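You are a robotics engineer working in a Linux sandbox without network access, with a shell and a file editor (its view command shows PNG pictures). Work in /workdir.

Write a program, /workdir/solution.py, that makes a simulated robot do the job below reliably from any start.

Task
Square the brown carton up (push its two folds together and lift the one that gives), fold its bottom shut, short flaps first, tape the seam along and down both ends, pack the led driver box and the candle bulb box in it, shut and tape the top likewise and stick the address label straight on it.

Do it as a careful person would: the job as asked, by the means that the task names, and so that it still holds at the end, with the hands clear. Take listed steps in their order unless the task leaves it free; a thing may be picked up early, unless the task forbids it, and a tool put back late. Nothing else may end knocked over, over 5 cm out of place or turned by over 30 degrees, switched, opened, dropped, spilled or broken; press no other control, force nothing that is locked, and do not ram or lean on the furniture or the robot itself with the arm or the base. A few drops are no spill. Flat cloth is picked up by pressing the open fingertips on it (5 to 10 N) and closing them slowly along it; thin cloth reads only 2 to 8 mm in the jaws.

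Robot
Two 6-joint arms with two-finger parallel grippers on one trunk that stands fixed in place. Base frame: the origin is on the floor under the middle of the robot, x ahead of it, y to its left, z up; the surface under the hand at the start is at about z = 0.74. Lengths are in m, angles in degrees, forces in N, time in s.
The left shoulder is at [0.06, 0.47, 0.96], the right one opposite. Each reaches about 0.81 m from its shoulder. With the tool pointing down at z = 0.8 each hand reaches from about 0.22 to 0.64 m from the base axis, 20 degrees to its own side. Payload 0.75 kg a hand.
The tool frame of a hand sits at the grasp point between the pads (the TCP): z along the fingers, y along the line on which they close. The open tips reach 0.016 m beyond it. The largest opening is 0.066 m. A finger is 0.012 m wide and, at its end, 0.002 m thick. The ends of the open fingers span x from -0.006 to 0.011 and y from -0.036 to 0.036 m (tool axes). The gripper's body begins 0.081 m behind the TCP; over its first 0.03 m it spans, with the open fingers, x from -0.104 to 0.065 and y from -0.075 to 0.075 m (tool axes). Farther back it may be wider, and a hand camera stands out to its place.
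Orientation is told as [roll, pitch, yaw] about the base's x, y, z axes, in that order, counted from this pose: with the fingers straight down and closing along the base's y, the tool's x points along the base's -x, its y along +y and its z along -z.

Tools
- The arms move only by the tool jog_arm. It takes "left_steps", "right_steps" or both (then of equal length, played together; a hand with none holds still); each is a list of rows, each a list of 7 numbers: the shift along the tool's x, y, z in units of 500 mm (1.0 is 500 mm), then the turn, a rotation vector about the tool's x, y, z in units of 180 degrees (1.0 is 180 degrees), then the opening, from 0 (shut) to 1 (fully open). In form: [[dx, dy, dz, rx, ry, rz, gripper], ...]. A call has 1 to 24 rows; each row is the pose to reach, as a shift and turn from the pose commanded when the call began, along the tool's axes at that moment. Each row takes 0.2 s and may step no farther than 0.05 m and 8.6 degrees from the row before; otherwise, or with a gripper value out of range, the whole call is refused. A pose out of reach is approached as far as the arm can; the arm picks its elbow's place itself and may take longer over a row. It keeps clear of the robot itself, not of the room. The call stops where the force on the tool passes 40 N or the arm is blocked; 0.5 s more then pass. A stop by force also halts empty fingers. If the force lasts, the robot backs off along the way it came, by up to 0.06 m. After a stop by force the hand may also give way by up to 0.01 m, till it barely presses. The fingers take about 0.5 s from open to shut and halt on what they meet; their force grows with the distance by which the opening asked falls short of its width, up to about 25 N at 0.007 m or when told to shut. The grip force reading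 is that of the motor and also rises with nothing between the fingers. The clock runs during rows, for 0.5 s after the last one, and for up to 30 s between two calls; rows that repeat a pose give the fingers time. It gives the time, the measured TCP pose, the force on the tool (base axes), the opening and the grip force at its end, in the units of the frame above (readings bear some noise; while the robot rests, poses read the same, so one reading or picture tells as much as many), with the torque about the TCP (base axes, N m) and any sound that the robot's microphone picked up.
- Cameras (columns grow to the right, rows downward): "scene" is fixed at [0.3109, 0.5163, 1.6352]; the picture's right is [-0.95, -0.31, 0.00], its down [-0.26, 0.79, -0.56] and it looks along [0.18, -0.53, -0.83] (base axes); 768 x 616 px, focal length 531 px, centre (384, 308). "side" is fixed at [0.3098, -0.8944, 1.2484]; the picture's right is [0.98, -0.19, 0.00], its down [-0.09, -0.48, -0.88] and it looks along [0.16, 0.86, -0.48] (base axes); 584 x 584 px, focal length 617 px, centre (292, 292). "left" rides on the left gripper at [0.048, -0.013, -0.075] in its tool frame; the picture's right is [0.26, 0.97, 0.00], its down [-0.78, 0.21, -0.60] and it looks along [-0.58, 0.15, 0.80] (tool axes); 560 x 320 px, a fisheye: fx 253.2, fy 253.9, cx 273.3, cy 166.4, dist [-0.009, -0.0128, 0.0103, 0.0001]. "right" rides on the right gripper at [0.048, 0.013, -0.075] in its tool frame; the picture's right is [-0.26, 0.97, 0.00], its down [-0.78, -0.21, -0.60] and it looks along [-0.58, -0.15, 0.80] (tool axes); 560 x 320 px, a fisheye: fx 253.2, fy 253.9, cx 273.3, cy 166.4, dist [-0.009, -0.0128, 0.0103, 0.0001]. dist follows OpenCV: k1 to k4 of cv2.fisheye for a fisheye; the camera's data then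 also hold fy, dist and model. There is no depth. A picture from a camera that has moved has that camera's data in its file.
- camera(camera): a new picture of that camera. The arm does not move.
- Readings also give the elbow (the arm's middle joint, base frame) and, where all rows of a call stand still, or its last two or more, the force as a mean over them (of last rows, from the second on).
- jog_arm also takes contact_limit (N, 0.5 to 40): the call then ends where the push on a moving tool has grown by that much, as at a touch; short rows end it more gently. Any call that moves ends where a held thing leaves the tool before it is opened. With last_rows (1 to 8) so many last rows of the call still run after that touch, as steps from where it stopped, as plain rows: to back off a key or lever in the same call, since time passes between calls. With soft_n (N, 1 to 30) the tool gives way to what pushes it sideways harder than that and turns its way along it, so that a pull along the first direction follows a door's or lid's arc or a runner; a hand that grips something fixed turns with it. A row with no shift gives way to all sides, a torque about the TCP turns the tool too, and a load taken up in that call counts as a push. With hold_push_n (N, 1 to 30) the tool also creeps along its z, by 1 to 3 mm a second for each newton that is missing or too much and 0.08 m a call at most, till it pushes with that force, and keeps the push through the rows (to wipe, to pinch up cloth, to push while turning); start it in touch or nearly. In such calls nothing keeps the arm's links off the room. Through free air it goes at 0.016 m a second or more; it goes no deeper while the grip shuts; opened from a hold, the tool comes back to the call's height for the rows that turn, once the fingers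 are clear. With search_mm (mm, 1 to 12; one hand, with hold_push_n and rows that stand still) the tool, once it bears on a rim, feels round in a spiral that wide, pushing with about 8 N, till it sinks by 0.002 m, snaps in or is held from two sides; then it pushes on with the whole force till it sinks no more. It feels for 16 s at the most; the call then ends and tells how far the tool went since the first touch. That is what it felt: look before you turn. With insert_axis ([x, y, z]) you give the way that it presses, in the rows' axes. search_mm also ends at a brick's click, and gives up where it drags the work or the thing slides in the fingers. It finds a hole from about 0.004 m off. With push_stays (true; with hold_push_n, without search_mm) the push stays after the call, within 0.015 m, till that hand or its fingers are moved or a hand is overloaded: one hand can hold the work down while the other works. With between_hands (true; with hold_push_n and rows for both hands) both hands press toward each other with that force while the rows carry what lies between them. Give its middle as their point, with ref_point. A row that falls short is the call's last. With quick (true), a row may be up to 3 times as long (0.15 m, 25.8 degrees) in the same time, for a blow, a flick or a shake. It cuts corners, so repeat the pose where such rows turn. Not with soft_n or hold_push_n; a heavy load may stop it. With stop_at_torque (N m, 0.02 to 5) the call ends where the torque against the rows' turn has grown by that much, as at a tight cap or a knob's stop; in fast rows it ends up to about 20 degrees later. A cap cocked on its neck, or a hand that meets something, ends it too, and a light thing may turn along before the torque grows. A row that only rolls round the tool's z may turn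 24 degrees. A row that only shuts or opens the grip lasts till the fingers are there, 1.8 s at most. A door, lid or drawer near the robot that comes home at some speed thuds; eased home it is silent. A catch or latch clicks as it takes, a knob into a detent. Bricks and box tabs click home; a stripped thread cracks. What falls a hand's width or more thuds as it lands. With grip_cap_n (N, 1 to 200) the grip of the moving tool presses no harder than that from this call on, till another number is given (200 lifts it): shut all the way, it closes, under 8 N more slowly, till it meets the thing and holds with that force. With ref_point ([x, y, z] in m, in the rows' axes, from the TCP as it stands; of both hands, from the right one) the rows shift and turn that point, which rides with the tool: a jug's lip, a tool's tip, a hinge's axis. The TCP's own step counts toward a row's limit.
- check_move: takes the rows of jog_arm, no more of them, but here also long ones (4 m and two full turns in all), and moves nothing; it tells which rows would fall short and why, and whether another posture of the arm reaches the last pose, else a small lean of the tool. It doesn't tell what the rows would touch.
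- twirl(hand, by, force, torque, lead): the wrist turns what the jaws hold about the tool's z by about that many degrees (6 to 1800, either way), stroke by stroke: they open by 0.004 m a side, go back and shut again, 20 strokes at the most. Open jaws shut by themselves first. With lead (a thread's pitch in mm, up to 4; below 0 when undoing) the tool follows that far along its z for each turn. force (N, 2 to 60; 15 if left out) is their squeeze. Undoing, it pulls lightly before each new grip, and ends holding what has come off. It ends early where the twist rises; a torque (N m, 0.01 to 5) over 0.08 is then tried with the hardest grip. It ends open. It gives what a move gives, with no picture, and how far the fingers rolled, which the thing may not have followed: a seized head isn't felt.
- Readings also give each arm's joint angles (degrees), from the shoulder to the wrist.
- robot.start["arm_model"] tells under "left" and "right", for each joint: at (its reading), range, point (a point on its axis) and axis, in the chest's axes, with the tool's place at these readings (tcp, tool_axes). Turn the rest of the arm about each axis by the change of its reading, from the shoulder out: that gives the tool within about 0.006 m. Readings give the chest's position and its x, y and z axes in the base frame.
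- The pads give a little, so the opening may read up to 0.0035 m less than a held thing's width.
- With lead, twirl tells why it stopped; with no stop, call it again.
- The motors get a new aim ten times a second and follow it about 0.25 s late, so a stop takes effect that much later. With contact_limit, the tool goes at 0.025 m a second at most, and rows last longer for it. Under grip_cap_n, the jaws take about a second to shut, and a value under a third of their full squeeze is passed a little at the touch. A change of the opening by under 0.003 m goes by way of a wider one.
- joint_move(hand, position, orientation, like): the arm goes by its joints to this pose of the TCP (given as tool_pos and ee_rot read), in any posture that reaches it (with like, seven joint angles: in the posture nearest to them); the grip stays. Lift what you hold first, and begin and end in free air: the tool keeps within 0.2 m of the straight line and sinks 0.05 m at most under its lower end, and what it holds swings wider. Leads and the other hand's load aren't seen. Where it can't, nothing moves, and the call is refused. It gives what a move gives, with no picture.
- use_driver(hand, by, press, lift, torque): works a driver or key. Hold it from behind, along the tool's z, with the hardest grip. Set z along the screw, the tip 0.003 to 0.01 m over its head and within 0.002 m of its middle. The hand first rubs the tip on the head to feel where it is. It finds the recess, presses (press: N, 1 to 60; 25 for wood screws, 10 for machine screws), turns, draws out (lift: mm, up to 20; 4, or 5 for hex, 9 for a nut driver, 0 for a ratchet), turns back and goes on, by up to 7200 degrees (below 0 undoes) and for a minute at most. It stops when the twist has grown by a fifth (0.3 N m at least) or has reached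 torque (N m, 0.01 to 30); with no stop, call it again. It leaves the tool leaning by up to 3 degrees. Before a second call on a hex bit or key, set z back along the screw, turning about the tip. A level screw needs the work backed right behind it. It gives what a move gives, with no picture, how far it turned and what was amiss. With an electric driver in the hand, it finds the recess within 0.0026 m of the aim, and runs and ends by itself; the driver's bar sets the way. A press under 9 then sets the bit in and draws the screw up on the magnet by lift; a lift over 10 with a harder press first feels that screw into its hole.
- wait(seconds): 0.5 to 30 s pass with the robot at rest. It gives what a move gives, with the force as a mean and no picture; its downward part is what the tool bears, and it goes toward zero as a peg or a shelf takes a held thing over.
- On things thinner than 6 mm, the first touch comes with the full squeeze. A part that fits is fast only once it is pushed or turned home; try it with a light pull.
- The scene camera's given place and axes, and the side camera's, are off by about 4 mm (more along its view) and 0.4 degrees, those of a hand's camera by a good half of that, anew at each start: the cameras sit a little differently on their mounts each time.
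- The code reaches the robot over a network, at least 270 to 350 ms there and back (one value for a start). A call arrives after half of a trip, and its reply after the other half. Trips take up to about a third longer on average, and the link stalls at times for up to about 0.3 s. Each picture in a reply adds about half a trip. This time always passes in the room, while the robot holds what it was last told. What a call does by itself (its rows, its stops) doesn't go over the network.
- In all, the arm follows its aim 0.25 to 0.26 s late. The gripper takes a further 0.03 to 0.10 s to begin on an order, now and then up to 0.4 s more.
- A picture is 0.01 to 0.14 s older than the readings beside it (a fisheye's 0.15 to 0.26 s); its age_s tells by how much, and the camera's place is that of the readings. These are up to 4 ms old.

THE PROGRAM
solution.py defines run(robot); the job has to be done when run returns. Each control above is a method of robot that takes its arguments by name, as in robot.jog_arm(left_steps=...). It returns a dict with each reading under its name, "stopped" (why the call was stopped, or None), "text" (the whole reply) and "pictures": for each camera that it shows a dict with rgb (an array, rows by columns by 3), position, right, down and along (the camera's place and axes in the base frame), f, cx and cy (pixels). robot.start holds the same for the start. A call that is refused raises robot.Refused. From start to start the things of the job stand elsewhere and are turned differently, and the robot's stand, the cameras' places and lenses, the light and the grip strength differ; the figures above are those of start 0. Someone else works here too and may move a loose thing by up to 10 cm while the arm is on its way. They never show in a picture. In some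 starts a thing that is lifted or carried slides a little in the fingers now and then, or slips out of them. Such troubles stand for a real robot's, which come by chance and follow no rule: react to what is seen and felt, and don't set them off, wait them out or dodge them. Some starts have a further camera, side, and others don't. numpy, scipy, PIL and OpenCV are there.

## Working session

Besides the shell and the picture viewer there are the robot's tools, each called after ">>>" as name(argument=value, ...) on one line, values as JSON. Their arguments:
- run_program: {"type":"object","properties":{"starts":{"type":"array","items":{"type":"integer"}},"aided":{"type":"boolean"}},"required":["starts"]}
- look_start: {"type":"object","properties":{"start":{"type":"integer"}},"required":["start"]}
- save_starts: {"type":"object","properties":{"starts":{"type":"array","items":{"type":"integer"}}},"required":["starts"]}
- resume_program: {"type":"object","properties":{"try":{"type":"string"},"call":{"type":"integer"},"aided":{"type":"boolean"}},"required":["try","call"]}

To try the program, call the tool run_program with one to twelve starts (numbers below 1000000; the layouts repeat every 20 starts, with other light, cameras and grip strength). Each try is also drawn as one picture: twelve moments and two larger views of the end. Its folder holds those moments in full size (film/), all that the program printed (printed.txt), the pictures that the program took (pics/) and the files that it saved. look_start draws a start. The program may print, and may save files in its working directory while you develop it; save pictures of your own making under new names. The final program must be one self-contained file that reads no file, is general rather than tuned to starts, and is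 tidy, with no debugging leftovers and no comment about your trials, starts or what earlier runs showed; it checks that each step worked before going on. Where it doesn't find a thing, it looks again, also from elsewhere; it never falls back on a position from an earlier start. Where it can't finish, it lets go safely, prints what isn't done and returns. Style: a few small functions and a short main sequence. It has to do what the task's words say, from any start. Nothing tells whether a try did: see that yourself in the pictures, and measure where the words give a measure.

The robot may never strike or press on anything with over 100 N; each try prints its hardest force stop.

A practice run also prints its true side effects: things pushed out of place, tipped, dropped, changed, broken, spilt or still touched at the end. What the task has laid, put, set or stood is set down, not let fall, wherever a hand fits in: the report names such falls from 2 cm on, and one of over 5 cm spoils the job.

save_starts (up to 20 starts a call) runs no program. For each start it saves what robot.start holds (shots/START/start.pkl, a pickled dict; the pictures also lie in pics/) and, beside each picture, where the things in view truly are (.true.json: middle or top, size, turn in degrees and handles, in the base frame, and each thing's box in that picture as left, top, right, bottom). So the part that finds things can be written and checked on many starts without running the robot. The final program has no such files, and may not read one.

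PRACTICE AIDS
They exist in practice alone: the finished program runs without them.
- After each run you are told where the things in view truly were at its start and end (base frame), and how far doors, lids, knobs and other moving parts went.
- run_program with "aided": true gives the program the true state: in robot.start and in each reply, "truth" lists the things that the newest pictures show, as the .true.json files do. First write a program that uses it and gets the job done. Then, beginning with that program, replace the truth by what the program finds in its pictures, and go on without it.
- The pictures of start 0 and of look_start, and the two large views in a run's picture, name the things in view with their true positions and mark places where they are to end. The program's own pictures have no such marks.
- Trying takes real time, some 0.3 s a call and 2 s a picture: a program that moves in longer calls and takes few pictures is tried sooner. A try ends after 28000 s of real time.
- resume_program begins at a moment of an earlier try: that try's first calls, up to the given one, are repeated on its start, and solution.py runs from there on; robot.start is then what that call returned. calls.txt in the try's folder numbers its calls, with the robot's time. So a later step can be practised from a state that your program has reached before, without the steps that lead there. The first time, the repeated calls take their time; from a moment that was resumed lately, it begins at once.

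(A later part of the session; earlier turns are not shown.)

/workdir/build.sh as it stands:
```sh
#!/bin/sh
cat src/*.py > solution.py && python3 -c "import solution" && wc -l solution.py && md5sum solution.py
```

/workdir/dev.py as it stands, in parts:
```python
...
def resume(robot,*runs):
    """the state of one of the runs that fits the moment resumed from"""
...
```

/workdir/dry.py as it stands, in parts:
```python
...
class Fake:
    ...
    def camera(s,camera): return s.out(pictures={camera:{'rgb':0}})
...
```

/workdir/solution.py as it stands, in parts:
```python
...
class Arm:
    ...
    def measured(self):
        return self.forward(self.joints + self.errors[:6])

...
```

```bash
cd /workdir && cat sh.py; cat src/a_core.py
```

```text
from dev import *
def show(run,ns,hs):
    d=glob.glob(f'runs/{run}*')[0]; C={int(l.split()[0]):l.split()[3] for l in open(d+'/calls.txt') if l[0].isdigit()}; last={}
    for n in ns:
        f=f'{d}/state_{n}.pkl'
        if not os.path.exists(f) or C.get(n)=='camera': continue
        r=pickle.load(open(f,'rb')); s=str(n)
        for h in hs:
            a=r.left if h=='l' else r.right; p,R=a.measured()
            t=f" {h}{mm(p)} e{mm(p-a.aim().tip)} L{a.stretch(p,R)*1e3:.0f} F{mm(vec(*r.last[a.name+'_ft_force'])/1e3)} w{a.width*1e3:.0f}"+(f' q{mm(a.joints/1e3)}' if len(hs)==1 else '')
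            if last.get(h)!=t[:14]: s+=t
            last[h]=t[:14]
        try:
            T=r.truth; c=t_carton(r,INVERTED if T['brown carton']['centre'][2]>0.83 else UPRIGHT); t=f" c{mm(c.centre[:2])}{yaw_of(c.u):.0f} {mm(c.shorts/1e3)}{mm(c.longs/1e3)}"
            if last.get('c')!=t: s+=t
            last['c']=t
        except Exception: pass
        print(s)
if __name__=='__main__': show(sys.argv[1],range(int(sys.argv[2]),int(sys.argv[3])+1),sys.argv[4] if len(sys.argv)>4 else 'lr')
"""Squares up a flat carton, tapes its bottom, packs two boxes, tapes its top and labels it.

Lengths are in m, angles in degrees, forces in N. A hand's place is the point between its
fingertips; its axes are the columns of a matrix, z along the fingers and y across the jaws.
"""
from collections import namedtuple
from contextlib import suppress
from functools import partial
from itertools import product

import cv2
import numpy as np
from scipy.linalg import block_diag
from scipy.ndimage import gaussian_filter, gaussian_filter1d, map_coordinates, maximum_filter
from scipy.spatial.transform import Rotation

X, Y, Z = np.eye(3)
NONE = np.zeros(3)
TABLE = 0.74


class Trouble(Exception):
    """A step did not work out."""


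class Stalled(Trouble):
    """An arm could not follow its rows."""


def expect(condition, otherwise):
    if not condition:
        raise Trouble(otherwise)


# ---------------------------------------------------------------- geometry

def vec(*values):
    return np.array(values, float)


def norm(v):
    return float(np.linalg.norm(v))


def unit(v):
    return v / norm(v)


def sin(deg):
    return np.sin(np.radians(deg))


def cos(deg):
    return np.cos(np.radians(deg))


def wrap(deg, period=360):
    return (deg + period / 2) % period - period / 2


def heading(deg):
    return vec(cos(deg), sin(deg), 0)


def yaw_of(v):
    return np.degrees(np.arctan2(v[1], v[0]))


def left_of(v):
    return vec(-v[1], v[0], 0)


def at_height(p, z):
    return vec(p[0], p[1], z)


def rot(axis, deg=1.0):
    """Rotation about a unit axis, or by a rotation vector in degrees."""
    return cv2.Rodrigues(np.radians(axis * deg))[0]


def turn_between(a, b):
    """Rotation vector, in degrees, that takes axes a to axes b."""
    return Rotation.from_matrix(b @ a.T).as_rotvec(degrees=True)


def frame(z, y):
    z = unit(z)
    y = unit(y - z * (y @ z))
    return np.c_[np.cross(y, z), y, z]


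def lean(toward, deg, y):
    """Hand axes with the fingers pointing down, tipped by deg toward a level direction."""
    return frame(toward * sin(deg) - Z * cos(deg), y)


def facing(toward, pitch):
    """Hand axes with the camera up and the fingers pitched below a level direction."""
    return lean(toward, 90 - pitch, -left_of(toward))


# ---------------------------------------------------------------- arms

UPPER_ARM, FOREARM, HAND, TIP = vec(0.05955, 0, 0.3), 0.3, 0.2157, 0.016
FLANGE = np.array([[0, 0, 1], [0, 1, 0], [-1, 0, 0]], float)
DOWN = np.diag([-1.0, 1, -1])
LOW, HIGH = vec(-175, -104, 2, -175, -105, -175), vec(175, 70, 178, 175, 126, 175)
STIFFNESS = vec(80, 200, 200, 44, 54, 13.6)
REACH = 0.575

# Where a hand is to go; a field left out stays as it was. force is what the hand is to exert.
Aim = namedtuple("Aim", "tip axes grip force", defaults=(None,) * 4)
# What is known of the errors of some arms.
Belief = namedtuple("Belief", "arms errors covariance")


class Arm:
    """One arm: its kinematics, its calibration and what it was last told."""

    def __init__(self, name, reply):
        self.name = name
        self.side = 1 if name == "left" else -1
        self.shoulder = vec(0.06, 0.47 * self.side, 0.96)
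        self.errors = np.zeros(12)    # of the six joint readings and of the camera's mount
        self.contact = NONE           # where it pushes, in hand axes from the tip
        self.load = NONE, 0.0         # where a carried weight acts, and how much it is
        self.grip = 1.0
        self.read(reply)
        self.restart()

    def read(self, reply):
        angles = Rotation.from_euler("xyz", reply[self.name + "_ee_rot"], degrees=True)
        axes = angles.as_matrix() @ DOWN
        self.reading = vec(*reply[self.name + "_tool_pos"]) + TIP * axes[:, 2], axes
        self.joints = np.delete(vec(*reply[self.name + "_joint angles"]), 2)
        self.width = reply[self.name + "_grip_width"]

    def restart(self):
        """Takes the pose that the arm has now as the one that it was told."""
        self.sent, self.planned = self.reading, self.joints + self.errors[:6]
        self.trend, self.force, self.adrift = np.zeros(6), NONE, True

    def measured(self):
        return self.forward(self.joints + self.errors[:6])

    def aim(self):
        return Aim(*self.forward(self.planned), self.grip, self.force)

    def forward(self, q):
        axes = rot(Z, -self.side * q[0]) @ rot(Y, q[1])
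        elbow = self.shoulder + axes @ UPPER_ARM
        axes = axes @ rot(Y, q[2] - 90)
        wrist = elbow + FOREARM * axes[:, 0]
        axes = axes @ rot(X, -self.side * q[3]) @ rot(Y, q[4]) @ rot(X, -self.side * q[5])
        return wrist + HAND * axes[:, 0], axes @ FLANGE

    def error_covariance(self):
        """How the errors spread: the hand may be read some degrees off, but its tip only by millimetres."""
        q = vec(0, 45, 100, 0, 45, 0)
        shifts = np.array([self.forward(q + e[:6])[0] - self.forward(q)[0] for e in np.eye(12)]) / 0.002
        spread = vec(1, 0.4, 0.5, 2.5, 1.5, 3, 2, 2, 3, 0.25, 0.25, 0.25)
        return np.linalg.inv(shifts @ shifts.T + np.diag(spread ** -2))

    def stretch(self, tip, axes):
        return norm(tip - HAND * axes[:, 2] - self.shoulder)

    def postures(self, tip, axes):
        """The joint angles for a pose, with the wrist bent either way."""
        wrist = tip - HAND * axes[:, 2] - self.shoulder
        a, d, out = norm(UPPER_ARM), norm(wrist), norm(wrist[:2])
        if d > a + FOREARM - 0.004:
            raise Trouble(f"the {self.name} hand cannot reach there")
        upper = np.arctan2(wrist[2], out) + np.arccos((a * a + d * d - FOREARM ** 2) / (2 * a * d))
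        fore = np.degrees(np.arctan2(wrist[2] - a * np.sin(upper), out - a * np.cos(upper)))
        q1 = np.degrees(np.arctan2(UPPER_ARM[2], UPPER_ARM[0]) - upper)
        rest = (rot(Z, yaw_of(wrist)) @ rot(Y, -fore)).T @ axes @ FLANGE.T
        q3, q4, q5 = Rotation.from_matrix(rest).as_euler("XYX", degrees=True)
        q = vec(yaw_of(wrist), q1, 90 - fore - q1, q3, q4, q5) * [-self.side, 1, 1, -self.side, 1, -self.side]
        return q, wrap(q * [1, 1, 1, 1, -1, 1] + [0, 0, 0, 180, 0, 180])

    def inverse(self, tip, axes, near):
        options = [near + wrap(q - near) for q in self.postures(tip, axes)]
        return min(options, key=lambda q: np.abs(q - near).sum())

    def posture_for(self, aims):
        """Joint angles for the first aim from which the arm can go on through all the others."""
        def cost(first):
            track = [first]
            for aim in complete(self.aim(), aims):
                track.append(self.inverse(aim.tip, aim.axes, track[-1]))
            margin = min((np.array(track) - LOW).min(), (HIGH - np.array(track)).min())
            return 100 * max(12 - margin, 0) + 0.3 * np.abs(first - self.planned).sum() + 100 * (first[4] < -10)
        return min(self.postures(*aims[0][:2]), key=cost)

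    def joint_track(self, goal, grip, n):
        """Steps by the joints to a goal, on which the hand does not dip."""
        track, heights = [], (self.aim().tip[2], self.forward(goal)[0][2])
        shares = np.arange(1, n + 1) / n
        bent = np.abs(np.interp(shares, (0, 1), (self.planned[4], goal[4]))) > 16
        rolls = np.cumsum(bent + 1e-3) / np.sum(bent + 1e-3)    # a straight wrist must not roll
        for t, roll in zip(shares, rolls):
            q = self.planned + vec(t, t, t, roll, t, roll) * (goal - self.planned)
            tip, axes = self.forward(q)
            dip = np.interp(t, (0, 1), heights) - tip[2]
            if dip > 0 and self.stretch(tip + dip * Z, axes) < 0.6:
                q[:3] = self.postures(tip + dip * Z, axes)[0][:3]
            track.append((q, self.grip if grip is None else grip, NONE))
        return track

    def deflection(self, q, point, force):
        """How far the soft joints give way when a point of the hand exerts a force."""
        def work(q):
            tip, axes = self.forward(q)
            return force @ (tip + axes @ point)
        if not force.any():
            return np.zeros(6)
        torque = [(work(q + 0.01 * e) - work(q)) / np.radians(0.01) for e in np.eye(6)]
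        return np.degrees(torque / STIFFNESS)

    def motor_pose(self, q, force):
        """The pose to ask for so that the arm gets to q despite sag, friction and the force."""
        self.trend = np.clip(self.trend + (q - self.planned) / 0.15, -1, 1)
        self.planned, self.force = q, force
        upper, fore = norm(UPPER_ARM) * cos(78.8 - q[1]), FOREARM * cos(q[1] + q[2] - 90)
        sag = vec(0, 0.25 + 3.4 * upper + 0.9 * fore, 0.48, 0, -0.06, 0)
        friction = vec(0.17, 0.25 + 1.4 * upper + fore, 0.58, 0.25, 0.3, 0.24)
        give = self.deflection(q, self.contact, force) + self.deflection(q, self.load[0], self.load[1] * Z)
        return self.forward(q - self.errors[:6] - sag + friction * self.trend + give)


def complete(start, aims):
    """The aims with the fields that they leave out filled in."""
    filled = [start]
    for aim in aims:
        filled.append(Aim(*[old if new is None else new for old, new in zip(filled[-1], aim)]))
    return filled[1:]


def blend(a, b, t):
    """The pose a share t of the way from pose a to pose b."""
    return a[0] + t * (b[0] - a[0]), rot(turn_between(a[1], b[1]), t) @ a[1]


def rows_needed(a, b, step, turn):
    return max(norm(b[0] - a[0]) / step, norm(turn_between(a[1], b[1])) / turn)


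class Rig:
    """The robot, and what has been learnt about it and its table."""

    def __init__(self, robot):
        self.robot = robot
        self.left, self.right = Arm("left", robot.start), Arm("right", robot.start)
        self.arms = self.left, self.right
        self.belief = Belief(self.arms, np.zeros(24), block_diag(*[arm.error_covariance() for arm in self.arms]))
        self.edge = None              # x of the table's front edge
        self.places = {}              # where each thing was last seen
        self.hold = None              # how the tape gun sits in the jaws
        self.home = None              # where the tape gun belongs, while it is away
        self.put_back = None          # lays what the right hand carries where it came from
        self.heard = ""

    def call(self, name, **arguments):
        try:
            reply = getattr(self.robot, name)(**arguments)
        except self.robot.Refused as refusal:
            raise Trouble(f"{name} was refused: {refusal}")
        for arm in self.arms:
            if arm.name + "_ee_rot" in reply:
                arm.read(reply)
        self.heard += "".join(line for line in reply["text"].split("\n") if line.startswith("heard"))
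        return reply

    def send(self, rows, **options):
        """Sends rows, each {arm: (tip, axes, grip)}, as shifts and turns from the last pose."""
        steps = {}
        for arm in rows[0]:
            start, base = arm.sent
            steps[arm.name + "_steps"] = [
                [*(base.T @ (tip - start - TIP * (axes - base)[:, 2]) / 0.5).tolist(),
                 *(base.T @ turn_between(base, axes) / 180).tolist(), float(grip)]
                for tip, axes, grip in (row[arm] for row in rows)]
        reply = self.call("jog_arm", **steps, **options)
        trouble = reply["stopped"] and Trouble(reply["stopped"])
        for arm, (tip, axes, grip) in rows[-1].items():
            short = f"{arm.name} hand out of reach" in reply["text"]
            arm.sent, arm.grip, arm.adrift = (tip, axes), grip, arm.adrift or short
            if short and norm(arm.reading[0] - tip) > 0.04:
                trouble = trouble or Stalled(f"the {arm.name} hand fell short")
        if trouble:
            for arm in rows[0]:
                arm.restart()
            raise trouble

    def play(self, tracks, **options):
        """Plays {arm: [(joint angles, grip, force), ...]}, the arms in step."""
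        rows, last = [], {arm: arm.sent for arm in tracks}
        for points in zip(*tracks.values()):
            poses = {arm: arm.motor_pose(q, force) for arm, (q, _, force) in zip(tracks, points)}
            n = 1 + int(max(rows_needed(last[arm], poses[arm], 0.046, 8.3) for arm in tracks))
            rows += [{arm: (*blend(last[arm], poses[arm], (i + 1) / n), point[1])
                      for arm, point in zip(tracks, points)} for i in range(n)]
            last = poses
        for i in range(0, len(rows), 24):
            self.send(rows[i:i + 24], **options)

    def move(self, paths, step=0.03, turn=6, hold=0, **options):
        """Moves the hands of {arm: [aims]} on straight lines, in step."""
        tracks = {arm: [(arm.planned, arm.grip, arm.force)] for arm in paths}
        paths = {arm: [arm.aim()] + complete(arm.aim(), aims) for arm, aims in paths.items()}
        for legs in zip(*[zip(aims, aims[1:]) for aims in paths.values()]):
            n = 1 + int(max(max(rows_needed(a, b, step, turn), norm(b.force - a.force) / 2.5) for a, b in legs))
            for (arm, (a, b)), t in product(zip(paths, legs), np.arange(1, n + 1) / n):
                q = arm.inverse(*blend(a, b, t), tracks[arm][-1][0])
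                if (q < LOW - 1).any() or (q > HIGH + 1).any():
                    raise Trouble(f"the {arm.name} arm cannot take that pose")
                tracks[arm].append((q, b.grip, a.force + t * (b.force - a.force)))
        self.play({arm: track[1:] + track[-1:] * hold for arm, track in tracks.items()}, **options)

    def go(self, arm, *aims, **options):
        self.move({arm: aims}, **options)

    def both(self, *pairs, **options):
        """Moves both hands through pairs of aims, the left one first."""
        self.move(dict(zip(self.arms, zip(*pairs))), **options)

    def shift(self, arms, by, **options):
        """Moves a hand, or several, by a vector and takes their push off."""
        arms = [arms] if isinstance(arms, Arm) else arms
        self.move({arm: [within_reach(arm, Aim(arm.aim().tip + by, arm.aim().axes, force=NONE))]
                   for arm in arms}, **options)

    def swing(self, paths):
        """Goes through free air to the first aim of each {arm: [aims]}, in a posture fit for the rest."""
        goals = {arm: arm.posture_for(aims) for arm, aims in paths.items()}
        n = 1 + int(max(np.max(np.abs(q - arm.planned) / [4, 4, 4, 7, 6, 8]) for arm, q in goals.items()))
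        with suppress(Stalled):
            self.play({arm: arm.joint_track(goals[arm], aims[0].grip, n) for arm, aims in paths.items()})
        for arm, goal in goals.items():
            if arm.adrift or np.abs(arm.joints + arm.errors[:6] - goal).max() > 3:
                self.anchor(arm, goal)

    def anchor(self, arm, goal):
        """Brings an arm that has strayed to its posture, if the robot finds a way."""
        tip, axes = arm.motor_pose(goal, NONE)
        angles = Rotation.from_matrix(axes @ DOWN).as_euler("xyz", degrees=True)
        with suppress(Trouble):
            self.call("joint_move", hand=arm.name, position=(tip - TIP * axes[:, 2]).tolist(),
                      orientation=angles.tolist(), like=np.insert(goal, 2, 0).tolist())
            arm.sent, arm.adrift = (tip, axes), False
        if norm(arm.reading[0] - tip) > 0.04:
            arm.restart()
            raise Trouble(f"the {arm.name} hand does not get to its place")

    def approach(self, arm, *aims, then=(), **options):
        """Swings to the first aim and moves through the others; then will follow later."""
        self.swing({arm: (*aims, *then)})
        self.go(arm, *aims[1:], **options)

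    def approach_both(self, *pairs, then=()):
        self.swing(dict(zip(self.arms, zip(*pairs, *then))))
        self.both(*pairs[1:])


def raised(aim, height):
    return aim._replace(tip=aim.tip + height * Z, force=NONE)


def raised_pair(pair, height):
    return [raised(aim, height) for aim in pair]


def within_reach(arm, aim):
    """The aim, with the fingers tipped outward as far as the arm needs to reach it."""
    away = unit(at_height(aim.tip - arm.shoulder, 0))
    for deg in range(0, 60, 2):
        axes = rot(-left_of(away), deg) @ aim.axes
        if arm.stretch(aim.tip, axes) < REACH:
            break
    return aim._replace(axes=axes)


def reach_down(arm, points, y):
    """Hand axes that point as nearly down as the arm can at all the points."""
    far = max(points, key=lambda p: norm(p - arm.shoulder))
    return within_reach(arm, Aim(far, frame(-Z, y))).axes
```

```bash
cd /workdir && for r in runs/096_start*; do n=$(basename $r); echo == $n; python3 sh.py $n 300 470 l | grep -E "c\[.*\]\[" | awk '/\[(7[0-9]|8[0-9]|9[0-9]) (8|9|10)[0-9]\]/ && k<4 {print; k++}' ; done 2>&1 | head -70
```

```text
== 096_start102
379 l[268 25 844] e[-4 -3 1] L502 F[-4 7 4] w66 q[69 34 79 -10 68 135] c[365 2]-28 [85 98][-2 -1]
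383 l[257 36 852] e[-1 0 0] L506 F[3 -9 -3] w66 q[68 34 78 -6 74 134] c[370 0]-29 [95 100][-2 2]
384 l[257 36 938] e[-1 0 2] L530 F[0 -1 -4] w66 q[68 29 69 -6 87 132] c[372 0]-29 [94 100][-2 2]
385 l[393 126 970] e[2 3 -1] L473 F[1 0 2] w46 q[22 28 89 64 85 66] c[373 -1]-30 [93 100][-2 2]
== 096_start104
300 l[422 127 995] e[2 1 6] L501 F[2 0 -2] w46 q[21 25 79 58 83 -103] c[349 -33]-23 [103 103][91 91]
321 l[382 41 865] e[3 4 4] L454 F[-4 18 5] w50 q[29 42 94 92 71 -152] c[355 -31]-25 [103 103][91 91]
409 l[266 26 845] e[-5 -4 2] L500 F[-5 8 4] w66 q[67 34 80 -4 70 134] c[364 2]-27 [86 98][-4 -1]
413 l[256 37 853] e[-1 0 2] L505 F[6 -11 -2] w66 q[66 34 78 -1 75 132] c[370 0]-28 [95 100][-4 3]
== 096_start109
300 l[411 119 994] e[3 1 4] L487 F[5 -2 -2] w46 q[24 22 84 58 77 -105] c[346 -41]-22 [107 107][91 91]
323 l[377 30 865] e[4 3 4] L447 F[-1 16 6] w50 q[31 41 96 95 66 -156] c[352 -42]-23 [107 107][91 91]
411 l[268 20 844] e[-1 -1 1] L508 F[-4 7 4] w66 q[68 35 78 -5 69 132] c[361 -4]-28 [82 87][0 -4]
412 l[268 19 839] e[6 -5 18] L516 F[-2 8 19] w66 q[66 37 75 -2 71 131] c[361 -4]-28 [90 96][-1 -2]
== 096_start110
300 l[296 -19 914] e[-4 2 -5] L460 F[-3 2 25] w56 q[72 22 93 -30 39 -123] c[352 -45]-22 [111 103][91 91]
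302 l[296 -19 914] e[-4 2 -5] L460 F[-1 1 25] w56 q[72 22 93 -30 39 -123] c[352 -44]-22 [111 103][91 91]
307 l[299 -20 934] e[-1 1 0] L466 F[1 -2 -4] w56 q[71 20 91 -29 41 -125] c[353 -42]-22 [110 103][91 91]
309 l[366 6 922] e[-2 0 -2] L489 F[2 0 4] w46 q[39 32 84 59 59 -99] c[353 -42]-22 [107 103][91 91]
== 096_start111
385 l[266 24 845] e[-4 -6 3] L502 F[-3 5 5] w66 q[68 34 79 -6 68 130] c[362 0]-28 [80 88][-4 -2]
386 l[267 23 841] e[3 -9 20] L511 F[-3 8 20] w66 q[66 36 76 -4 71 129] c[362 0]-28 [89 97][-4 1]
387 l[265 22 841] e[1 -10 19] L511 F[-1 -1 20] w0 q[66 36 76 -3 72 128] c[363 -1]-28 [93 97][-4 1]
388 l[256 21 839] e[-8 -11 18] L511 F[-6 3 20] w51 q[67 36 76 -3 72 128] c[370 -7]-27 [94 98][-4 1]
== 096_start209
300 l[417 121 993] e[2 2 3] L497 F[2 -1 -2] w47 q[23 24 81 57 80 -106] c[345 -37]-23 [103 103][91 91]
323 l[382 31 865] e[6 1 4] L459 F[-4 17 7] w50 q[30 42 93 92 68 -155] c[352 -38]-26 [103 103][91 91]
449 l[272 18 844] e[0 1 2] L512 F[-3 8 4] w66 q[67 36 76 -6 70 131] c[362 -8]-28 [84 97][-5 -2]
453 l[255 26 851] e[-3 2 -1] L514 F[5 -10 -3] w66 q[67 35 75 -2 75 129] c[368 -12]-28 [94 100][-5 0]
== 096_start218
303 l[395 75 962] e[-1 0 1] L450 F[-8 3 1] w50 q[27 29 95 78 73 -139] c[350 -35]-23 [104 103][91 91]
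305 l[378 33 864] e[0 1 3] L452 F[-3 16 4] w50 q[33 42 94 86 68 -151] c[355 -36]-24 [104 103][91 91]
393 l[268 13 845] e[-1 -1 3] L514 F[-4 8 3] w66 q[70 36 75 -12 70 136] c[361 -9]-28 [82 97][-3 -4]
397 l[254 22 852] e[0 0 1] L518 F[4 -11 -2] w66 q[70 36 74 -8 75 135] c[367 -12]-28 [96 100][-3 -3]
== 096_start226
300 l[372 15 920] e[0 -1 0] L490 F[-1 1 28] w46 q[38 32 83 60 63 -101] c[354 -34]-23 [105 103][91 91]
303 c[354 -34]-23 [104 103][91 91]
308 l[372 14 920] e[0 -1 0] L490 F[0 0 28] w47 q[38 32 83 60 63 -101] c[354 -34]-23 [103 103][91 91]
309 l[372 16 939] e[0 0 0] L496 F[0 -1 -5] w47 q[38 31 81 58 65 -98] c[354 -33]-23 [103 103][91 91]
== 096_start230
301 l[304 164 1164] e[1 0 -3] L431 F[5 -2 4] w66 q[37 -20 101 32 60 138] c[358 -30]-22 [105 106][91 91]
317 l[386 42 863] e[4 4 2] L448 F[-4 18 6] w50 q[31 41 96 90 65 -152] c[365 -30]-23 [105 106][91 91]
405 l[270 21 844] e[-4 -3 1] L510 F[-4 7 4] w66 q[69 35 77 -8 68 139] c[370 4]-26 [82 97][-1 -1]
406 l[270 20 839] e[3 -7 18] L517 F[-2 6 20] w66 q[67 37 75 -5 70 138] c[370 4]-26 [90 97][-1 2]
== 096_start235
387 l[279 43 846] e[-1 -4 3] L488 F[-2 6 5] w66 q[68 31 84 -13 66 132] c[369 14]-30 [78 97][0 -5]
391 l[265 55 853] e[-1 0 1] L492 F[4 -10 -3] w66 q[68 31 83 -9 72 130] c[374 11]-30 [96 99][0 -4]
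392 l[265 54 938] e[-2 -1 2] L517 F[1 0 -4] w66 q[68 26 74 -9 85 128] c[375 11]-30 [96 99][0 -4]
393 l[404 140 972] e[1 4 1] L487 F[2 0 2] w46 q[21 30 84 60 89 65] c[376 11]-30 [96 99][0 -4]
== 096_start263
384 l[262 24 845] e[-5 -5 3] L500 F[-4 6 6] w66 q[69 34 80 -10 69 133] c[361 4]-29 [79 98][-4 -2]
385 l[263 23 840] e[3 -9 19] L508 F[-3 8 19] w66 q[68 36 77 -7 71 132] c[361 4]-29 [90 98][-4 2]
388 l[252 36 853] e[-1 -1 1] L503 F[5 -10 -2] w66 q[69 33 79 -7 74 132] c[365 2]-29 [98 100][-4 1]
389 l[250 35 937] e[-3 -2 1] L528 F[1 -1 -4] w66 q[69 29 70 -6 88 131] c[366 2]-28 [97 100][-4 1]
== 096_start288
388 l[259 18 845] e[-5 -4 3] L507 F[-5 7 4] w66 q[69 35 77 -6 71 139] c[353 -1]-27 [84 97][-3 -3]
392 l[249 28 852] e[-1 -1 1] L510 F[3 -10 -3] w66 q[68 35 76 -2 76 138] c[359 -4]-28 [94 99][-3 0]
393 l[248 29 939] e[-2 0 2] L534 F[1 -2 -4] w66 q[68 30 67 -2 90 136] c[360 -4]-27 [93 99][-3 0]
394 l[380 125 971] e[1 3 -1] L453 F[4 -1 2] w46 q[21 24 94 69 83 66] c[360 -5]-28 [93 100][-3 0]
```

```bash
cd /workdir && for a in "102 379 383" "104 409 413" "209 449 453" "218 393 397" "230 405 409" "235 387 391" "263 384 388" "288 388 392"; do set -- $a; echo == $1; python3 sh.py 096_start$1 $2 $3 l; done
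```

```text
== 102
379 l[268 25 844] e[-4 -3 1] L502 F[-4 7 4] w66 q[69 34 79 -10 68 135] c[365 2]-28 [85 98][-2 -1]
380 l[262 28 822] e[-3 -3 0] L509 F[-1 3 4] w66 q[68 38 77 -6 70 133] c[365 2]-28 [128 98][-2 3]
381 l[268 28 823] e[3 -4 2] L510 F[2 -2 3] w6 q[68 38 77 -7 70 133] c[367 1]-29 [172 98][-2 3]
382 l[265 28 823] e[1 -4 2] L510 F[-1 4 1] w66 q[68 38 77 -7 70 133] c[367 1]-29 [128 98][-2 3]
383 l[257 36 852] e[-1 0 0] L506 F[3 -9 -3] w66 q[68 34 78 -6 74 134] c[370 0]-29 [95 100][-2 2]
== 104
409 l[266 26 845] e[-5 -4 2] L500 F[-5 8 4] w66 q[67 34 80 -4 70 134] c[364 2]-27 [86 98][-4 -1]
410 l[259 31 822] e[-6 -2 1] L506 F[-3 6 5] w66 q[66 37 78 0 72 132] c[365 1]-27 [132 98][-4 3]
411 l[270 31 825] e[6 -2 3] L508 F[1 1 3] w6 q[65 37 77 -1 71 132] c[367 1]-28 [172 99][-4 3]
412 l[267 31 825] e[2 -2 3] L508 F[-1 3 2] w66 q[65 37 77 -1 72 132] c[368 1]-28 [129 99][-4 3]
413 l[256 37 853] e[-1 0 2] L505 F[6 -11 -2] w66 q[66 34 78 -1 75 132] c[370 0]-28 [95 100][-4 3]
== 209
449 l[272 18 844] e[0 1 2] L512 F[-3 8 4] w66 q[67 36 76 -6 70 131] c[362 -8]-28 [84 97][-5 -2]
450 l[268 21 825] e[3 1 3] L517 F[0 4 6] w66 q[66 39 74 -2 71 129] c[362 -9]-28 [112 97][-5 1]
451 l[265 22 826] e[0 2 4] L518 F[-4 6 6] w5 q[66 39 74 -2 73 130] c[363 -10]-28 [172 97][-5 2]
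452 l[267 21 826] e[2 1 4] L518 F[-1 3 3] w66 q[66 39 74 -2 72 129] c[364 -10]-28 [118 97][-5 2]
453 l[255 26 851] e[-3 2 -1] L514 F[5 -10 -3] w66 q[67 35 75 -2 75 129] c[368 -12]-28 [94 100][-5 0]
== 218
393 l[268 13 845] e[-1 -1 3] L514 F[-4 8 3] w66 q[70 36 75 -12 70 136] c[361 -9]-28 [82 97][-3 -4]
394 l[263 16 824] e[1 -1 3] L520 F[-2 7 5] w66 q[69 40 73 -8 72 135] c[361 -9]-28 [118 97][-3 -2]
395 l[264 17 825] e[2 -1 4] L521 F[-1 1 5] w4 q[69 40 72 -8 73 136] c[362 -10]-28 [172 97][-3 -1]
396 l[264 16 825] e[3 -2 4] L521 F[0 0 0] w66 q[69 40 72 -8 73 136] c[362 -10]-28 [119 97][-3 -1]
397 l[254 22 852] e[0 0 1] L518 F[4 -11 -2] w66 q[70 36 74 -8 75 135] c[367 -12]-28 [96 100][-3 -3]
== 230
405 l[270 21 844] e[-4 -3 1] L510 F[-4 7 4] w66 q[69 35 77 -8 68 139] c[370 4]-26 [82 97][-1 -1]
406 l[270 20 839] e[3 -7 18] L517 F[-2 6 20] w66 q[67 37 75 -5 70 138] c[370 4]-26 [90 97][-1 2]
407 l[269 26 824] e[2 -1 2] L517 F[-2 5 4] w4 q[67 39 75 -5 70 138] c[372 3]-25 [172 97][-1 2]
408 c[373 2]-25 [119 97][-1 2]
409 l[259 28 854] e[0 -2 3] L515 F[4 -10 -3] w66 q[68 35 75 -5 73 138] c[374 1]-25 [95 98][-1 2]
== 235
387 l[279 43 846] e[-1 -4 3] L488 F[-2 6 5] w66 q[68 31 84 -13 66 132] c[369 14]-30 [78 97][0 -5]
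388 l[278 45 832] e[4 -6 10] L495 F[2 -2 5] w66 q[67 34 81 -10 68 130] c[369 14]-30 [103 96][0 -3]
389 l[275 47 827] e[2 -3 6] L496 F[-1 0 8] w4 q[67 35 81 -9 69 131] c[369 14]-30 [172 96][0 -2]
390 l[275 47 828] e[2 -3 6] L496 F[-2 4 0] w66 q[67 35 81 -9 69 131] c[370 14]-30 [112 96][0 -2]
391 l[265 55 853] e[-1 0 1] L492 F[4 -10 -3] w66 q[68 31 83 -9 72 130] c[374 11]-30 [96 99][0 -4]
== 263
384 l[262 24 845] e[-5 -5 3] L500 F[-4 6 6] w66 q[69 34 80 -10 69 133] c[361 4]-29 [79 98][-4 -2]
385 l[263 23 840] e[3 -9 19] L508 F[-3 8 19] w66 q[68 36 77 -7 71 132] c[361 4]-29 [90 98][-4 2]
386 l[264 31 825] e[4 -2 4] L508 F[1 -1 7] w4 q[67 37 77 -7 72 133] c[361 4]-29 [172 98][-4 2]
387 c[363 3]-29 [120 98][-4 2]
388 l[252 36 853] e[-1 -1 1] L503 F[5 -10 -2] w66 q[69 33 79 -7 74 132] c[365 2]-29 [98 100][-4 1]
== 288
388 l[259 18 845] e[-5 -4 3] L507 F[-5 7 4] w66 q[69 35 77 -6 71 139] c[353 -1]-27 [84 97][-3 -3]
389 l[254 21 823] e[-3 -4 1] L513 F[-2 3 4] w66 q[68 38 75 -2 73 137] c[354 -2]-27 [125 97][-3 1]
390 l[260 23 824] e[3 -2 2] L514 F[1 -3 4] w5 q[67 38 75 -2 74 138] c[356 -2]-27 [172 97][-3 1]
391 c[356 -2]-27 [122 97][-3 1]
392 l[249 28 852] e[-1 -1 1] L510 F[3 -10 -3] w66 q[68 35 76 -2 76 138] c[359 -4]-28 [94 99][-3 0]
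```

```bash
cd /workdir && cat dev.py | head -80; cat stub.py; cat exp.py
```

```text
"""development harness: logging, state pickles, truth stubs"""
import sys,os,glob,pickle,traceback,json,time
import numpy as np
np.set_printoptions(precision=4,suppress=True,linewidth=170)
def load(parts=None):
    import types
    m=types.ModuleType('prog'); sys.modules['prog']=m
    for f in sorted(glob.glob('/workdir/src/*.py')): exec(compile(open(f).read(),os.path.basename(f),'exec'),m.__dict__)
    return m
P=load(); from prog import *
OFFS={10:{'left':vec(0.1,0.2,-0.8,-1.0,2.0,-3.4),'right':vec(0.6,0.5,-0.3,-2.4,0.2,-0.5)},
      11:{'left':vec(1.6,0.1,-0.2,-3.4,-0.7,2.6),'right':vec(-0.9,0.2,-0.3,2.2,1.1,0.4)}}
mm=lambda v:'['+' '.join('%d'%round(x*1000) for x in v)+']'
def note(rig,r):
    rig.tr={t['name']:t for t in r.get('truth',[])}; rig.truth.update(rig.tr); rig.last={k:v for k,v in r.items() if k not in('pictures','truth')} if 'left_ee_rot' in r else rig.last
def save(rig):
    r=rig.robot; rig.robot=None; pickle.dump(rig,open(f'state_{rig.n}.pkl','wb')); rig.robot=r
_call=Rig.call
def call(rig,name,**k):
    if rig.n>rig.saved: pass
    r=_call(rig,name,**k); rig.n+=1; note(rig,r)
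    if r.get('stopped'): print('  STOPPED',rig.n,name,r['stopped'][:130])
    if name=='joint_move': print('  anchor',rig.n,k['hand'])
    for l in r['text'].split('\n'):
        if not l.startswith(('time','left_','right_','chest','taken','stops so far','stopped in','left joints allow','right joints allow')): print('  >>',rig.n,l[:170])
    return r
Rig.call=call
def saving(f):
    def g(rig,*a,**k):
        try: return f(rig,*a,**k)
        finally:
            save(rig)
            if VERBOSE[0] and f.__name__=='play': report(rig,([s.name for s in traceback.extract_stack() if s.filename[1]=='_' and s.name not in('move','go','both','shift','approach','approach_both','attempt')]or[''])[-1][:11])
    return g
VERBOSE=[0]
Rig.play=saving(Rig.play); Rig.anchor=saving(Rig.anchor)
def true_hold(rig):
    g=rig.tr.get('blue tape gun')
    if not g: return
    p,R=rig.right.measured(); c=R.T@(vec(*g['centre'])-p); d=c-R.T@(vec(*g['handles'][0])-p)
    piv=np.degrees(np.arctan2(d[0],d[2])); pry=np.degrees(np.arcsin(-d[1]/norm(d)))-10.8
    G=(rot(Z,-pry)@facing(X,piv)).T
    return -G.T@c,piv,pry,R@G,p+R@(c+G@ROLLER)
def rel(rig,p):
    if not hasattr(rig,'ref'): return p
    e,w=rig.ref; return vec((p-e)@w,(p-e)@left_of(w),(p-e)[2])
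def report(rig,tag=''):
    s=f'[{rig.n}] {tag}'
    for a in rig.arms[rig.right.load[1]>0:]:
        p,R=a.measured(); t=f" {a.name[0].upper()}{mm(p)} e{mm(p-a.aim().tip)}"+(' w%.1f'%(a.width*1e3) if a.grip==0 and a.width>0.001 else '')
        if t!=rig.shown.get(a.name): s+=t
        rig.shown[a.name]=t
    T=rig.tr; c=T.get('brown carton')
    t=(f" c{mm(c['centre'])} y{c.get('yaw',999):.0f} t{c.get('tilt')}" if c else '')+' '+' '.join(''.join(w[0] for w in k.split()[2:4])+'%.0f'%v['now'] for k,v in sorted(T.items()) if 'now' in v and 'carton' in k and abs(v['now'])>2 and 'back wall' not in k and 'right wall' not in k)
    if t!=rig.shown.get('c'): s+=t
    rig.shown['c']=t
    if rig.right.load[1] and true_hold(rig):
        tip,piv,pry,G,ro=true_hold(rig)
        s+=f" piv{piv:.0f} pry{pry:.1f} al{-np.degrees(np.arctan2(G[2,0],G[2,1])):.0f} roller{mm(rel(rig,ro))} tip{mm(tip)}"
    print(s)
def held_report(rig,tag=''):
    if HELD[0] and tag.startswith(HELD[0]) and tag[0]!='h' and 'rgb' in (p:=rig.call('camera',camera='right')['pictures']['right']) and true_hold(rig):
        pickle.dump(dict(pic=p,hold=true_hold(rig),reading=rig.right.reading,width=rig.right.width),open(f'held_{rig.n}.pkl','wb'))
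    if VERBOSE[0] or HELD[0] and tag.startswith(HELD[0]): report(rig,tag)
HELD=[0]
_ch=P.check_hold
def check_hold(rig):
    try: return _ch(rig)
    finally: report(rig,'hold %s %.0f'%(mm(rig.hold.tip),rig.hold.pivot))
P.check_hold=check_hold
_fc=P.find_carton
def find_carton(rig,*a):
    c=_fc(rig,*a)
    if c.flaps!=a[1]: print('    flaps',c.flaps,'not',a[1])
    return c
P.find_carton=find_carton
_si=P.share_inside
def share_inside(*a):
    r=_si(*a); print('    share %.2f'%r); return r
P.share_inside=share_inside
import sys; sys.path.insert(0,'/workdir')
from dev import *
def run(robot):
    try:
        exec(open('/workdir/exp.py').read(),globals()); main(robot)
    except Exception: print(traceback.format_exc()[-900:])
def main(robot):
    rig=start(robot); HELD[0]=('hold',)
    steps(rig)
```

```bash
cd /workdir && sed -n 80,200p dev.py; grep -n "^38[3-8] " runs/096_start111/calls.txt | cut -c1-200; cat pic.py | head -30
```

```text
P.share_inside=share_inside
_ex=P.expect
def expect(ok,msg):
    f=sys._getframe(1); L=f.f_locals; n=f.f_code.co_name
    if n=='check_tape' and 'tints' in L: print('    tints',*[mm(t/10) for t in L['tints']])
    if n=='check_clamp': print('    gap %.0f'%(1000*(L['gap']-L['width'])))
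    if n=='check_label' and 'askew' not in msg: print('    label fit %.2f'%L['fit'],mm(spot_of(L['pose'],UPRIGHT)-L['centre']),'%.1f'%(L['pose'][2]-yaw_of(L['u'])))
    _ex(ok,msg)
P.expect=expect
def start(robot,state=None,offs=None,edge=0.25):
    sys.stdout=open('log.txt','w',buffering=1)
    if state: rig=pickle.load(open(state,'rb')); rig.robot=robot
    else:
        rig=Rig(robot); rig.n=0; rig.saved=0; rig.truth={}; rig.shown={}; 
        if offs:
            for a in rig.arms: a.errors[:6]=OFFS[offs][a.name]; a.restart()
    note(rig,robot.start); return rig
# ---- truth
def t_theta(T):
    for k in('left','right'):
        if f'brown carton {k} wall' in T: return T[f'brown carton {k} wall']['now']
    return 180-T['brown carton back wall']['now']
def flat_of(T):
    c=T['brown carton inside']; u=heading(c['yaw']); return Thing(at_height(c.get('centre') or c['top'],TABLE)+0.0445*left_of(u)+0.07*u,u)
def t_flat(rig):
    return flat_of(rig.truth)
def t_tube(rig):
    c=rig.truth['brown carton']; return Tube(at_height(c['centre'],TABLE),heading(c['yaw']),t_theta(rig.tr))
TCarton=namedtuple('TCarton','centre u skew shorts longs')
def t_carton(rig,height):
    T=rig.truth; end='bottom' if height>0.88 else 'top'; F={k:T[f'brown carton {k} {end} flap'] for k in('left','right','front','back')}
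    p={k:vec(*f['pivot']) for k,f in F.items()}; c=np.mean(list(p.values()),0); u=unit(at_height(np.cross(p['front']-p['back'],Z),0))
    a=vec(*F['front']['axis']); u=unit(at_height(p['left']-p['right'],0)); u=u*np.sign(u@vec(1,-1,0))
    sh=sorted(('left','right'),key=lambda k:p[k]@u); lo=sorted(('front','back'),key=lambda k:-p[k]@left_of(u))
    return TCarton(at_height(c,height),u,t_theta(T)-90,vec(*[F[k]['now'] for k in sh]),vec(*[F[k]['now'] for k in lo]))
def t_thing(rig,name):
    t=rig.truth[name]; return Thing(vec(*t['centre']),heading(t['yaw']))
# ---- logging of the real perception
_photo=P.photograph
def photograph(rig,arm):
    p=_photo(rig,arm); save(rig); return p
P.photograph=photograph
def truth_pose(rig,shape,n):
    T=rig.truth
    if shape is FLAT: t=flat_of(T); return vec(*t.centre[:2]*1e3,yaw_of(t.u))
    if shape.name=='carton' and n==4: c=T['brown carton']; return vec(*vec(*c['centre'][:2])*1e3,c['yaw'],t_theta(T))
    if shape.name=='carton':
        h=INVERTED if len(shape.parts(*shape.angles)['card'])==8 else UPRIGHT; t=t_carton(rig,h); return vec(*t.centre[:2]*1e3,yaw_of(t.u),t.skew,*t.shorts,*t.longs)
    t=T[{'tape gun':'blue tape gun'}.get(shape.name,shape.name)]; return vec(*vec(*t['centre'][:2])*1e3,t['yaw'])
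def compare(rig,shape,pose):
    try: t=truth_pose(rig,shape,len(pose))
    except Exception: return 'at %s'%pose.round().astype(int).tolist()
    e=pose[:3]-t[:3]; e[2]=wrap(e[2],180); return 'true %s err %s'%(t.round().astype(int).tolist(),e.round().astype(int).tolist())+(' ang %s'%pose[3:].round().astype(int).tolist() if len(pose)>3 else '')
RIG=[None]
_rec=P.recognise
def recognise(pictures,shape):
    pose,fit=_rec(pictures,shape)
    if RIG[0]: print(f'[{RIG[0].n}] see {shape.name[:6]} fit {fit:.2f}',compare(RIG[0],shape,pose))
    return pose,fit
P.recognise=recognise
_ref=P.refine
def refine(pictures,shape,pose,*a):
    pose,fit=_ref(pictures,shape,pose,*a); who=sys._getframe(1).f_code.co_name
    if RIG[0] and who=='confirm': print(f'[{RIG[0].n}] {who} fit {fit:.2f}',compare(RIG[0],shape,pose))
    return pose,fit
P.refine=refine
_adj=P.adjust
def adjust(pictures,shape,pose,reaches,belief):
    r=_adj(pictures,shape,pose,reaches,belief)
    if RIG[0] and belief.arms and len(reaches)==4: print(f'[{RIG[0].n}] calibrate fit {r[1]:.2f}',compare(RIG[0],shape,r[0]))
    return r
P.adjust=adjust
def steps(rig,first=0,last=99,tries=True):
    RIG[0]=rig
    for i,s in list(enumerate(P.STEPS))[first:last+1]:
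        print(f'[{rig.n}] == {i} {s[0]}  t={rig.last.get("time",0):.0f}'); save(rig)
        if not P.attempt(rig,*s): print('FAILED',s[0]); return
    rest(rig,*rig.arms); print('DONE t=%.0f'%rig.last['time'])
def resume(robot,*runs):
    """the state of one of the runs that fits the moment resumed from"""
    t=robot.start['time']; q=vec(*robot.start.get('right_joint angles',[0]*7)); best=[]
    for r in runs:
        for d in glob.glob(f'/workdir/runs/{r}*'):
            for l in open(d+'/calls.txt'):
                w=l.split(); f=f'{d}/state_{w[0]}.pkl'
                if w[0].isdigit() and abs(float(w[1])-t)<1.5 and os.path.exists(f): best.append((norm(vec(*pickle.load(open(f,'rb')).last['right_joint angles'])-q)+abs(float(w[1])-t),f))
    rig=start(robot,min(best)[1]); print('from',min(best)); RIG[0]=rig; return rig
383:383 1043.6 s jog_arm
384:384 1045.1 s jog_arm
385:385 1049.2 s jog_arm
386:386 1050.8 s jog_arm
387:387 1052.8 s jog_arm
388:388 1054.5 s jog_arm
from dev import *
def picmap(d):
    calls=[l.split() for l in open(d+'/calls.txt') if l[0].isdigit()]
    cams=[int(c[0]) for c in calls if c[3]=='camera']
    pics=sorted([f for f in glob.glob(d+'/pics/*.png') if not f.split('/')[-1].startswith('000')],key=lambda f:int(f.split('/')[-1].split('_')[0]))
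    return dict(zip(cams,pics))
def state(d,n): return pickle.load(open(f'{d}/state_{n}.pkl','rb'))
def picture(d,n,m=None):
    f=(m or picmap(d))[n]; r=state(d,n); p=json.load(open(f[:-4]+'.json')); p['rgb']=cv2.imread(f)[...,::-1]
    for k in('position','right','down','along'): p[k]=vec(*p[k])
    return Picture(r.left if 'left' in f.split('/')[-1] else r.right,p)
def draw(p,shape,pose,col=(255,0,0)):
    im=np.uint8(p.rgb).copy()
    for faces in placed(shape,pose).values(): cv2.polylines(im,np.int32(p.project(AROUND@faces)),True,col,1)
    return im
def show(ims,cols=2):
    ims=list(ims); ims+=[np.zeros_like(ims[0])]*(-len(ims)%cols)
    cv2.imwrite('v/a.png',np.vstack([np.hstack(ims[i:i+cols]) for i in range(0,len(ims),cols)])[...,::-1])
```

```bash
cd /workdir && cat > exp.py <<'E'
def main(robot):
    rig=resume(robot,'096_start111')
    for c in ('scene','side','left','right'):
        try: robot.camera(camera=c)
        except Exception as e: print(e)
    for k,v in rig.truth.items():
        if 'flap' in k and 'top' in k: print(k,v)
    for a in rig.arms: print(a.name,a.measured(),a.errors)
E
cp stub.py solution.py
```

```text
(no output)
```

>>> resume_program(try="096_start111", call=386, aided=true)

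```text
start 111: the program ran to its end; ended at 1054 s after 4 calls; force stops 0; side effects: order left top is still touched; order right top is still touched; order front top is still touched; picture: runs/097_start111/film.png
truly, at the start (base frame, m): brown carton middle [0.398, 0.082, 0.742], turned -70.0 degrees; led driver box middle [0.337, -0.233, 0.76], turned -67.0 degrees; brown carton inside top [0.357, 0.066, 0.813], turned -70.0 degrees; candle bulb box middle [0.471, -0.287, 0.76], turned 94.0 degrees; address label middle [0.602, -0.194, 0.815], turned -62.0 degrees; brown carton right bottom flap middle [0.38, -0.106, 0.744], turned to -0.0 degrees (shut 90.0, open 0.0); brown carton back bottom flap middle [0.366, -0.079, 0.751], turned to 0.0 degrees (shut 90.0, open 0.0); brown carton left bottom flap middle [0.311, 0.081, 0.748], turned to 0.0 degrees (shut 90.0, open 0.0); brown carton front bottom flap middle [0.317, 0.052, 0.742], turned to 0.0 degrees (shut 90.0, open 0.0); brown carton right wall middle [0.458, -0.078, 0.744], turned to 2.0 degrees (shut 90.0, open 0.0); brown carton back wall middle [0.447, -0.049, 0.751], turned to 178.0 degrees (shut 90.0, open 0.0); brown carton left wall middle [0.388, 0.11, 0.748], turned to 2.0 degrees (shut 90.0, open 0.0); label feeder middle [0.625, -0.182, 0.777], turned -62.0 degrees; brown carton right top flap middle [0.535, -0.049, 0.744], turned to -0.0 degrees (shut 90.0, open 0.0); brown carton left top flap middle [0.465, 0.139, 0.748], turned to 0.0 degrees (shut 90.0, open 0.0); brown carton back top flap middle [0.528, -0.019, 0.751], turned to 0.0 degrees (shut 90.0, open 0.0)
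truly, at the end (base frame, m): brown carton middle [0.332, -0.065, 0.792], turned 152.0 degrees; led driver box middle [0.365, -0.049, 0.772], turned -30.0 degrees; brown carton inside top [0.365, -0.001, 0.748], turned 152.0 degrees; candle bulb box middle [0.4, 0.015, 0.771], turned 152.0 degrees; address label middle [0.602, -0.194, 0.815], turned -62.0 degrees; brown carton left top flap middle [0.42, -0.033, 0.835], turned to 97.2 degrees (shut 90.0, open 0.0); brown carton right top flap middle [0.301, 0.035, 0.822], turned to 118.0 degrees (shut 90.0, open 0.0); brown carton right wall middle [0.273, 0.048, 0.792], turned to 87.2 degrees (shut 90.0, open 0.0); brown carton left wall middle [0.452, -0.048, 0.792], turned to 87.2 degrees (shut 90.0, open 0.0); brown carton front top flap middle [0.332, -0.064, 0.879], turned to 1.2 degrees (shut 90.0, open 0.0); brown carton right bottom flap middle [0.305, 0.033, 0.749], turned to 95.9 degrees (shut 90.0, open 0.0); brown carton back top flap middle [0.395, 0.067, 0.879], turned to -3.9 degrees (shut 90.0, open 0.0); brown carton front bottom flap middle [0.348, -0.033, 0.742], turned to 90.5 degrees (shut 90.0, open 0.0); brown carton back wall middle [0.393, 0.065, 0.792], turned to 92.8 degrees (shut 90.0, open 0.0); brown carton back bottom flap middle [0.377, 0.034, 0.742], turned to 90.5 degrees (shut 90.0, open 0.0); label feeder middle [0.625, -0.182, 0.777], turned -62.0 degrees
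truly, parts that move: brown carton right bottom flap turns from 90 (shut) to 0 (open) degrees: -0 at the start, -0 to 172 on the way, 95.9 at the end; brown carton back bottom flap turns from 90 (shut) to 0 (open) degrees: 0 at the start, 0 to 91 on the way, 90.5 at the end; brown carton left bottom flap turns from 90 (shut) to 0 (open) degrees: 0 at the start, 0 to 172 on the way, 93.1 at the end; brown carton front bottom flap turns from 90 (shut) to 0 (open) degrees: 0 at the start, -4.2 to 91 on the way, 90.5 at the end; brown carton right wall turns from 90 (shut) to 0 (open) degrees: 2 at the start, 2 to 135 on the way, 87.2 at the end; brown carton back wall turns from 90 (shut) to 0 (open) degrees: 178 at the start, 45 to 178 on the way, 92.8 at the end; brown carton left wall turns from 90 (shut) to 0 (open) degrees: 2 at the start, 2 to 135 on the way, 87.2 at the end; brown carton right top flap turns from 90 (shut) to 0 (open) degrees: -0 at the start, -0 to 118 on the way, 118 at the end
```

```bash
cd /workdir && ./build.sh; cat runs/097_start111/log.txt | cut -c1-330; ls runs/097_start111/pics runs/097_start111/film
```

```text
1683 solution.py
7e938e6a7c14859988685240fef5aaf8  solution.py
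from (0.0, '/workdir/runs/096_start111/state_386.pkl')
brown carton right top flap {'name': 'brown carton right top flap', 'centre': [0.305, 0.033, 0.84], 'handles': [[0.329, 0.021, 0.84]], 'moves': 'turns', 'axis': [0.43, 0.9, 0.0], 'pivot': [0.272, 0.048, 0.839], 'now': 88.7, 'shut_open': [90.0, 0.0]}
brown carton left top flap {'name': 'brown carton left top flap', 'centre': [0.42, -0.033, 0.834], 'handles': [[0.396, -0.021, 0.831]], 'moves': 'turns', 'axis': [-0.43, -0.9, 0.0], 'pivot': [0.452, -0.048, 0.839], 'now': 97.1, 'shut_open': [90.0, 0.0]}
brown carton back top flap {'name': 'brown carton back top flap', 'centre': [0.394, 0.067, 0.879], 'handles': [[0.395, 0.069, 0.906]], 'moves': 'turns', 'axis': [0.88, -0.47, 0.0], 'pivot': [0.393, 0.065, 0.843], 'now': -3.9, 'shut_open': [90.0, 0.0]}
brown carton front top flap {'name': 'brown carton front top flap', 'centre': [0.332, -0.064, 0.878], 'handles': [[0.332, -0.064, 0.906]], 'moves': 'turns', 'axis': [-0.88, 0.47, 0.0], 'pivot': [0.331, -0.065, 0.843], 'now': 0.9, 'shut_open': [90.0, 0.0]}
left (array([0.2668, 0.023 , 0.8413]), array([[-0.4768, -0.8745,  0.0887],
       [-0.8713,  0.4835,  0.0842],
       [-0.1165, -0.0371, -0.9925]])) [ 1.5228 -0.0112  0.0783 -3.4269 -0.8443  2.5727 -0.6319  0.4166  0.3261  0.0799 -0.1161 -0.0212]
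right (array([ 0.4089, -0.0477,  0.8377]), array([[-0.83  ,  0.4807, -0.2829],
       [ 0.373 ,  0.8555,  0.3592],
       [ 0.4147,  0.1926, -0.8894]])) [-0.8294  0.0144 -0.296   2.0874  0.9173  1.2294 -0.4984  0.8416 -0.1199 -0.0379  0.0767 -0.0043]
runs/097_start111/film:
00_0s.png
01_40s.png
02_81s.png
03_131s.png
04_194s.png
05_272s.png
06_347s.png
07_478s.png
08_670s.png
09_826s.png
10_977s.png
11_1054s.png

runs/097_start111/pics:
442_scene.json
442_scene.png
443_side.json
443_side.png
444_left.json
444_left.png
445_right.json
445_right.png
```

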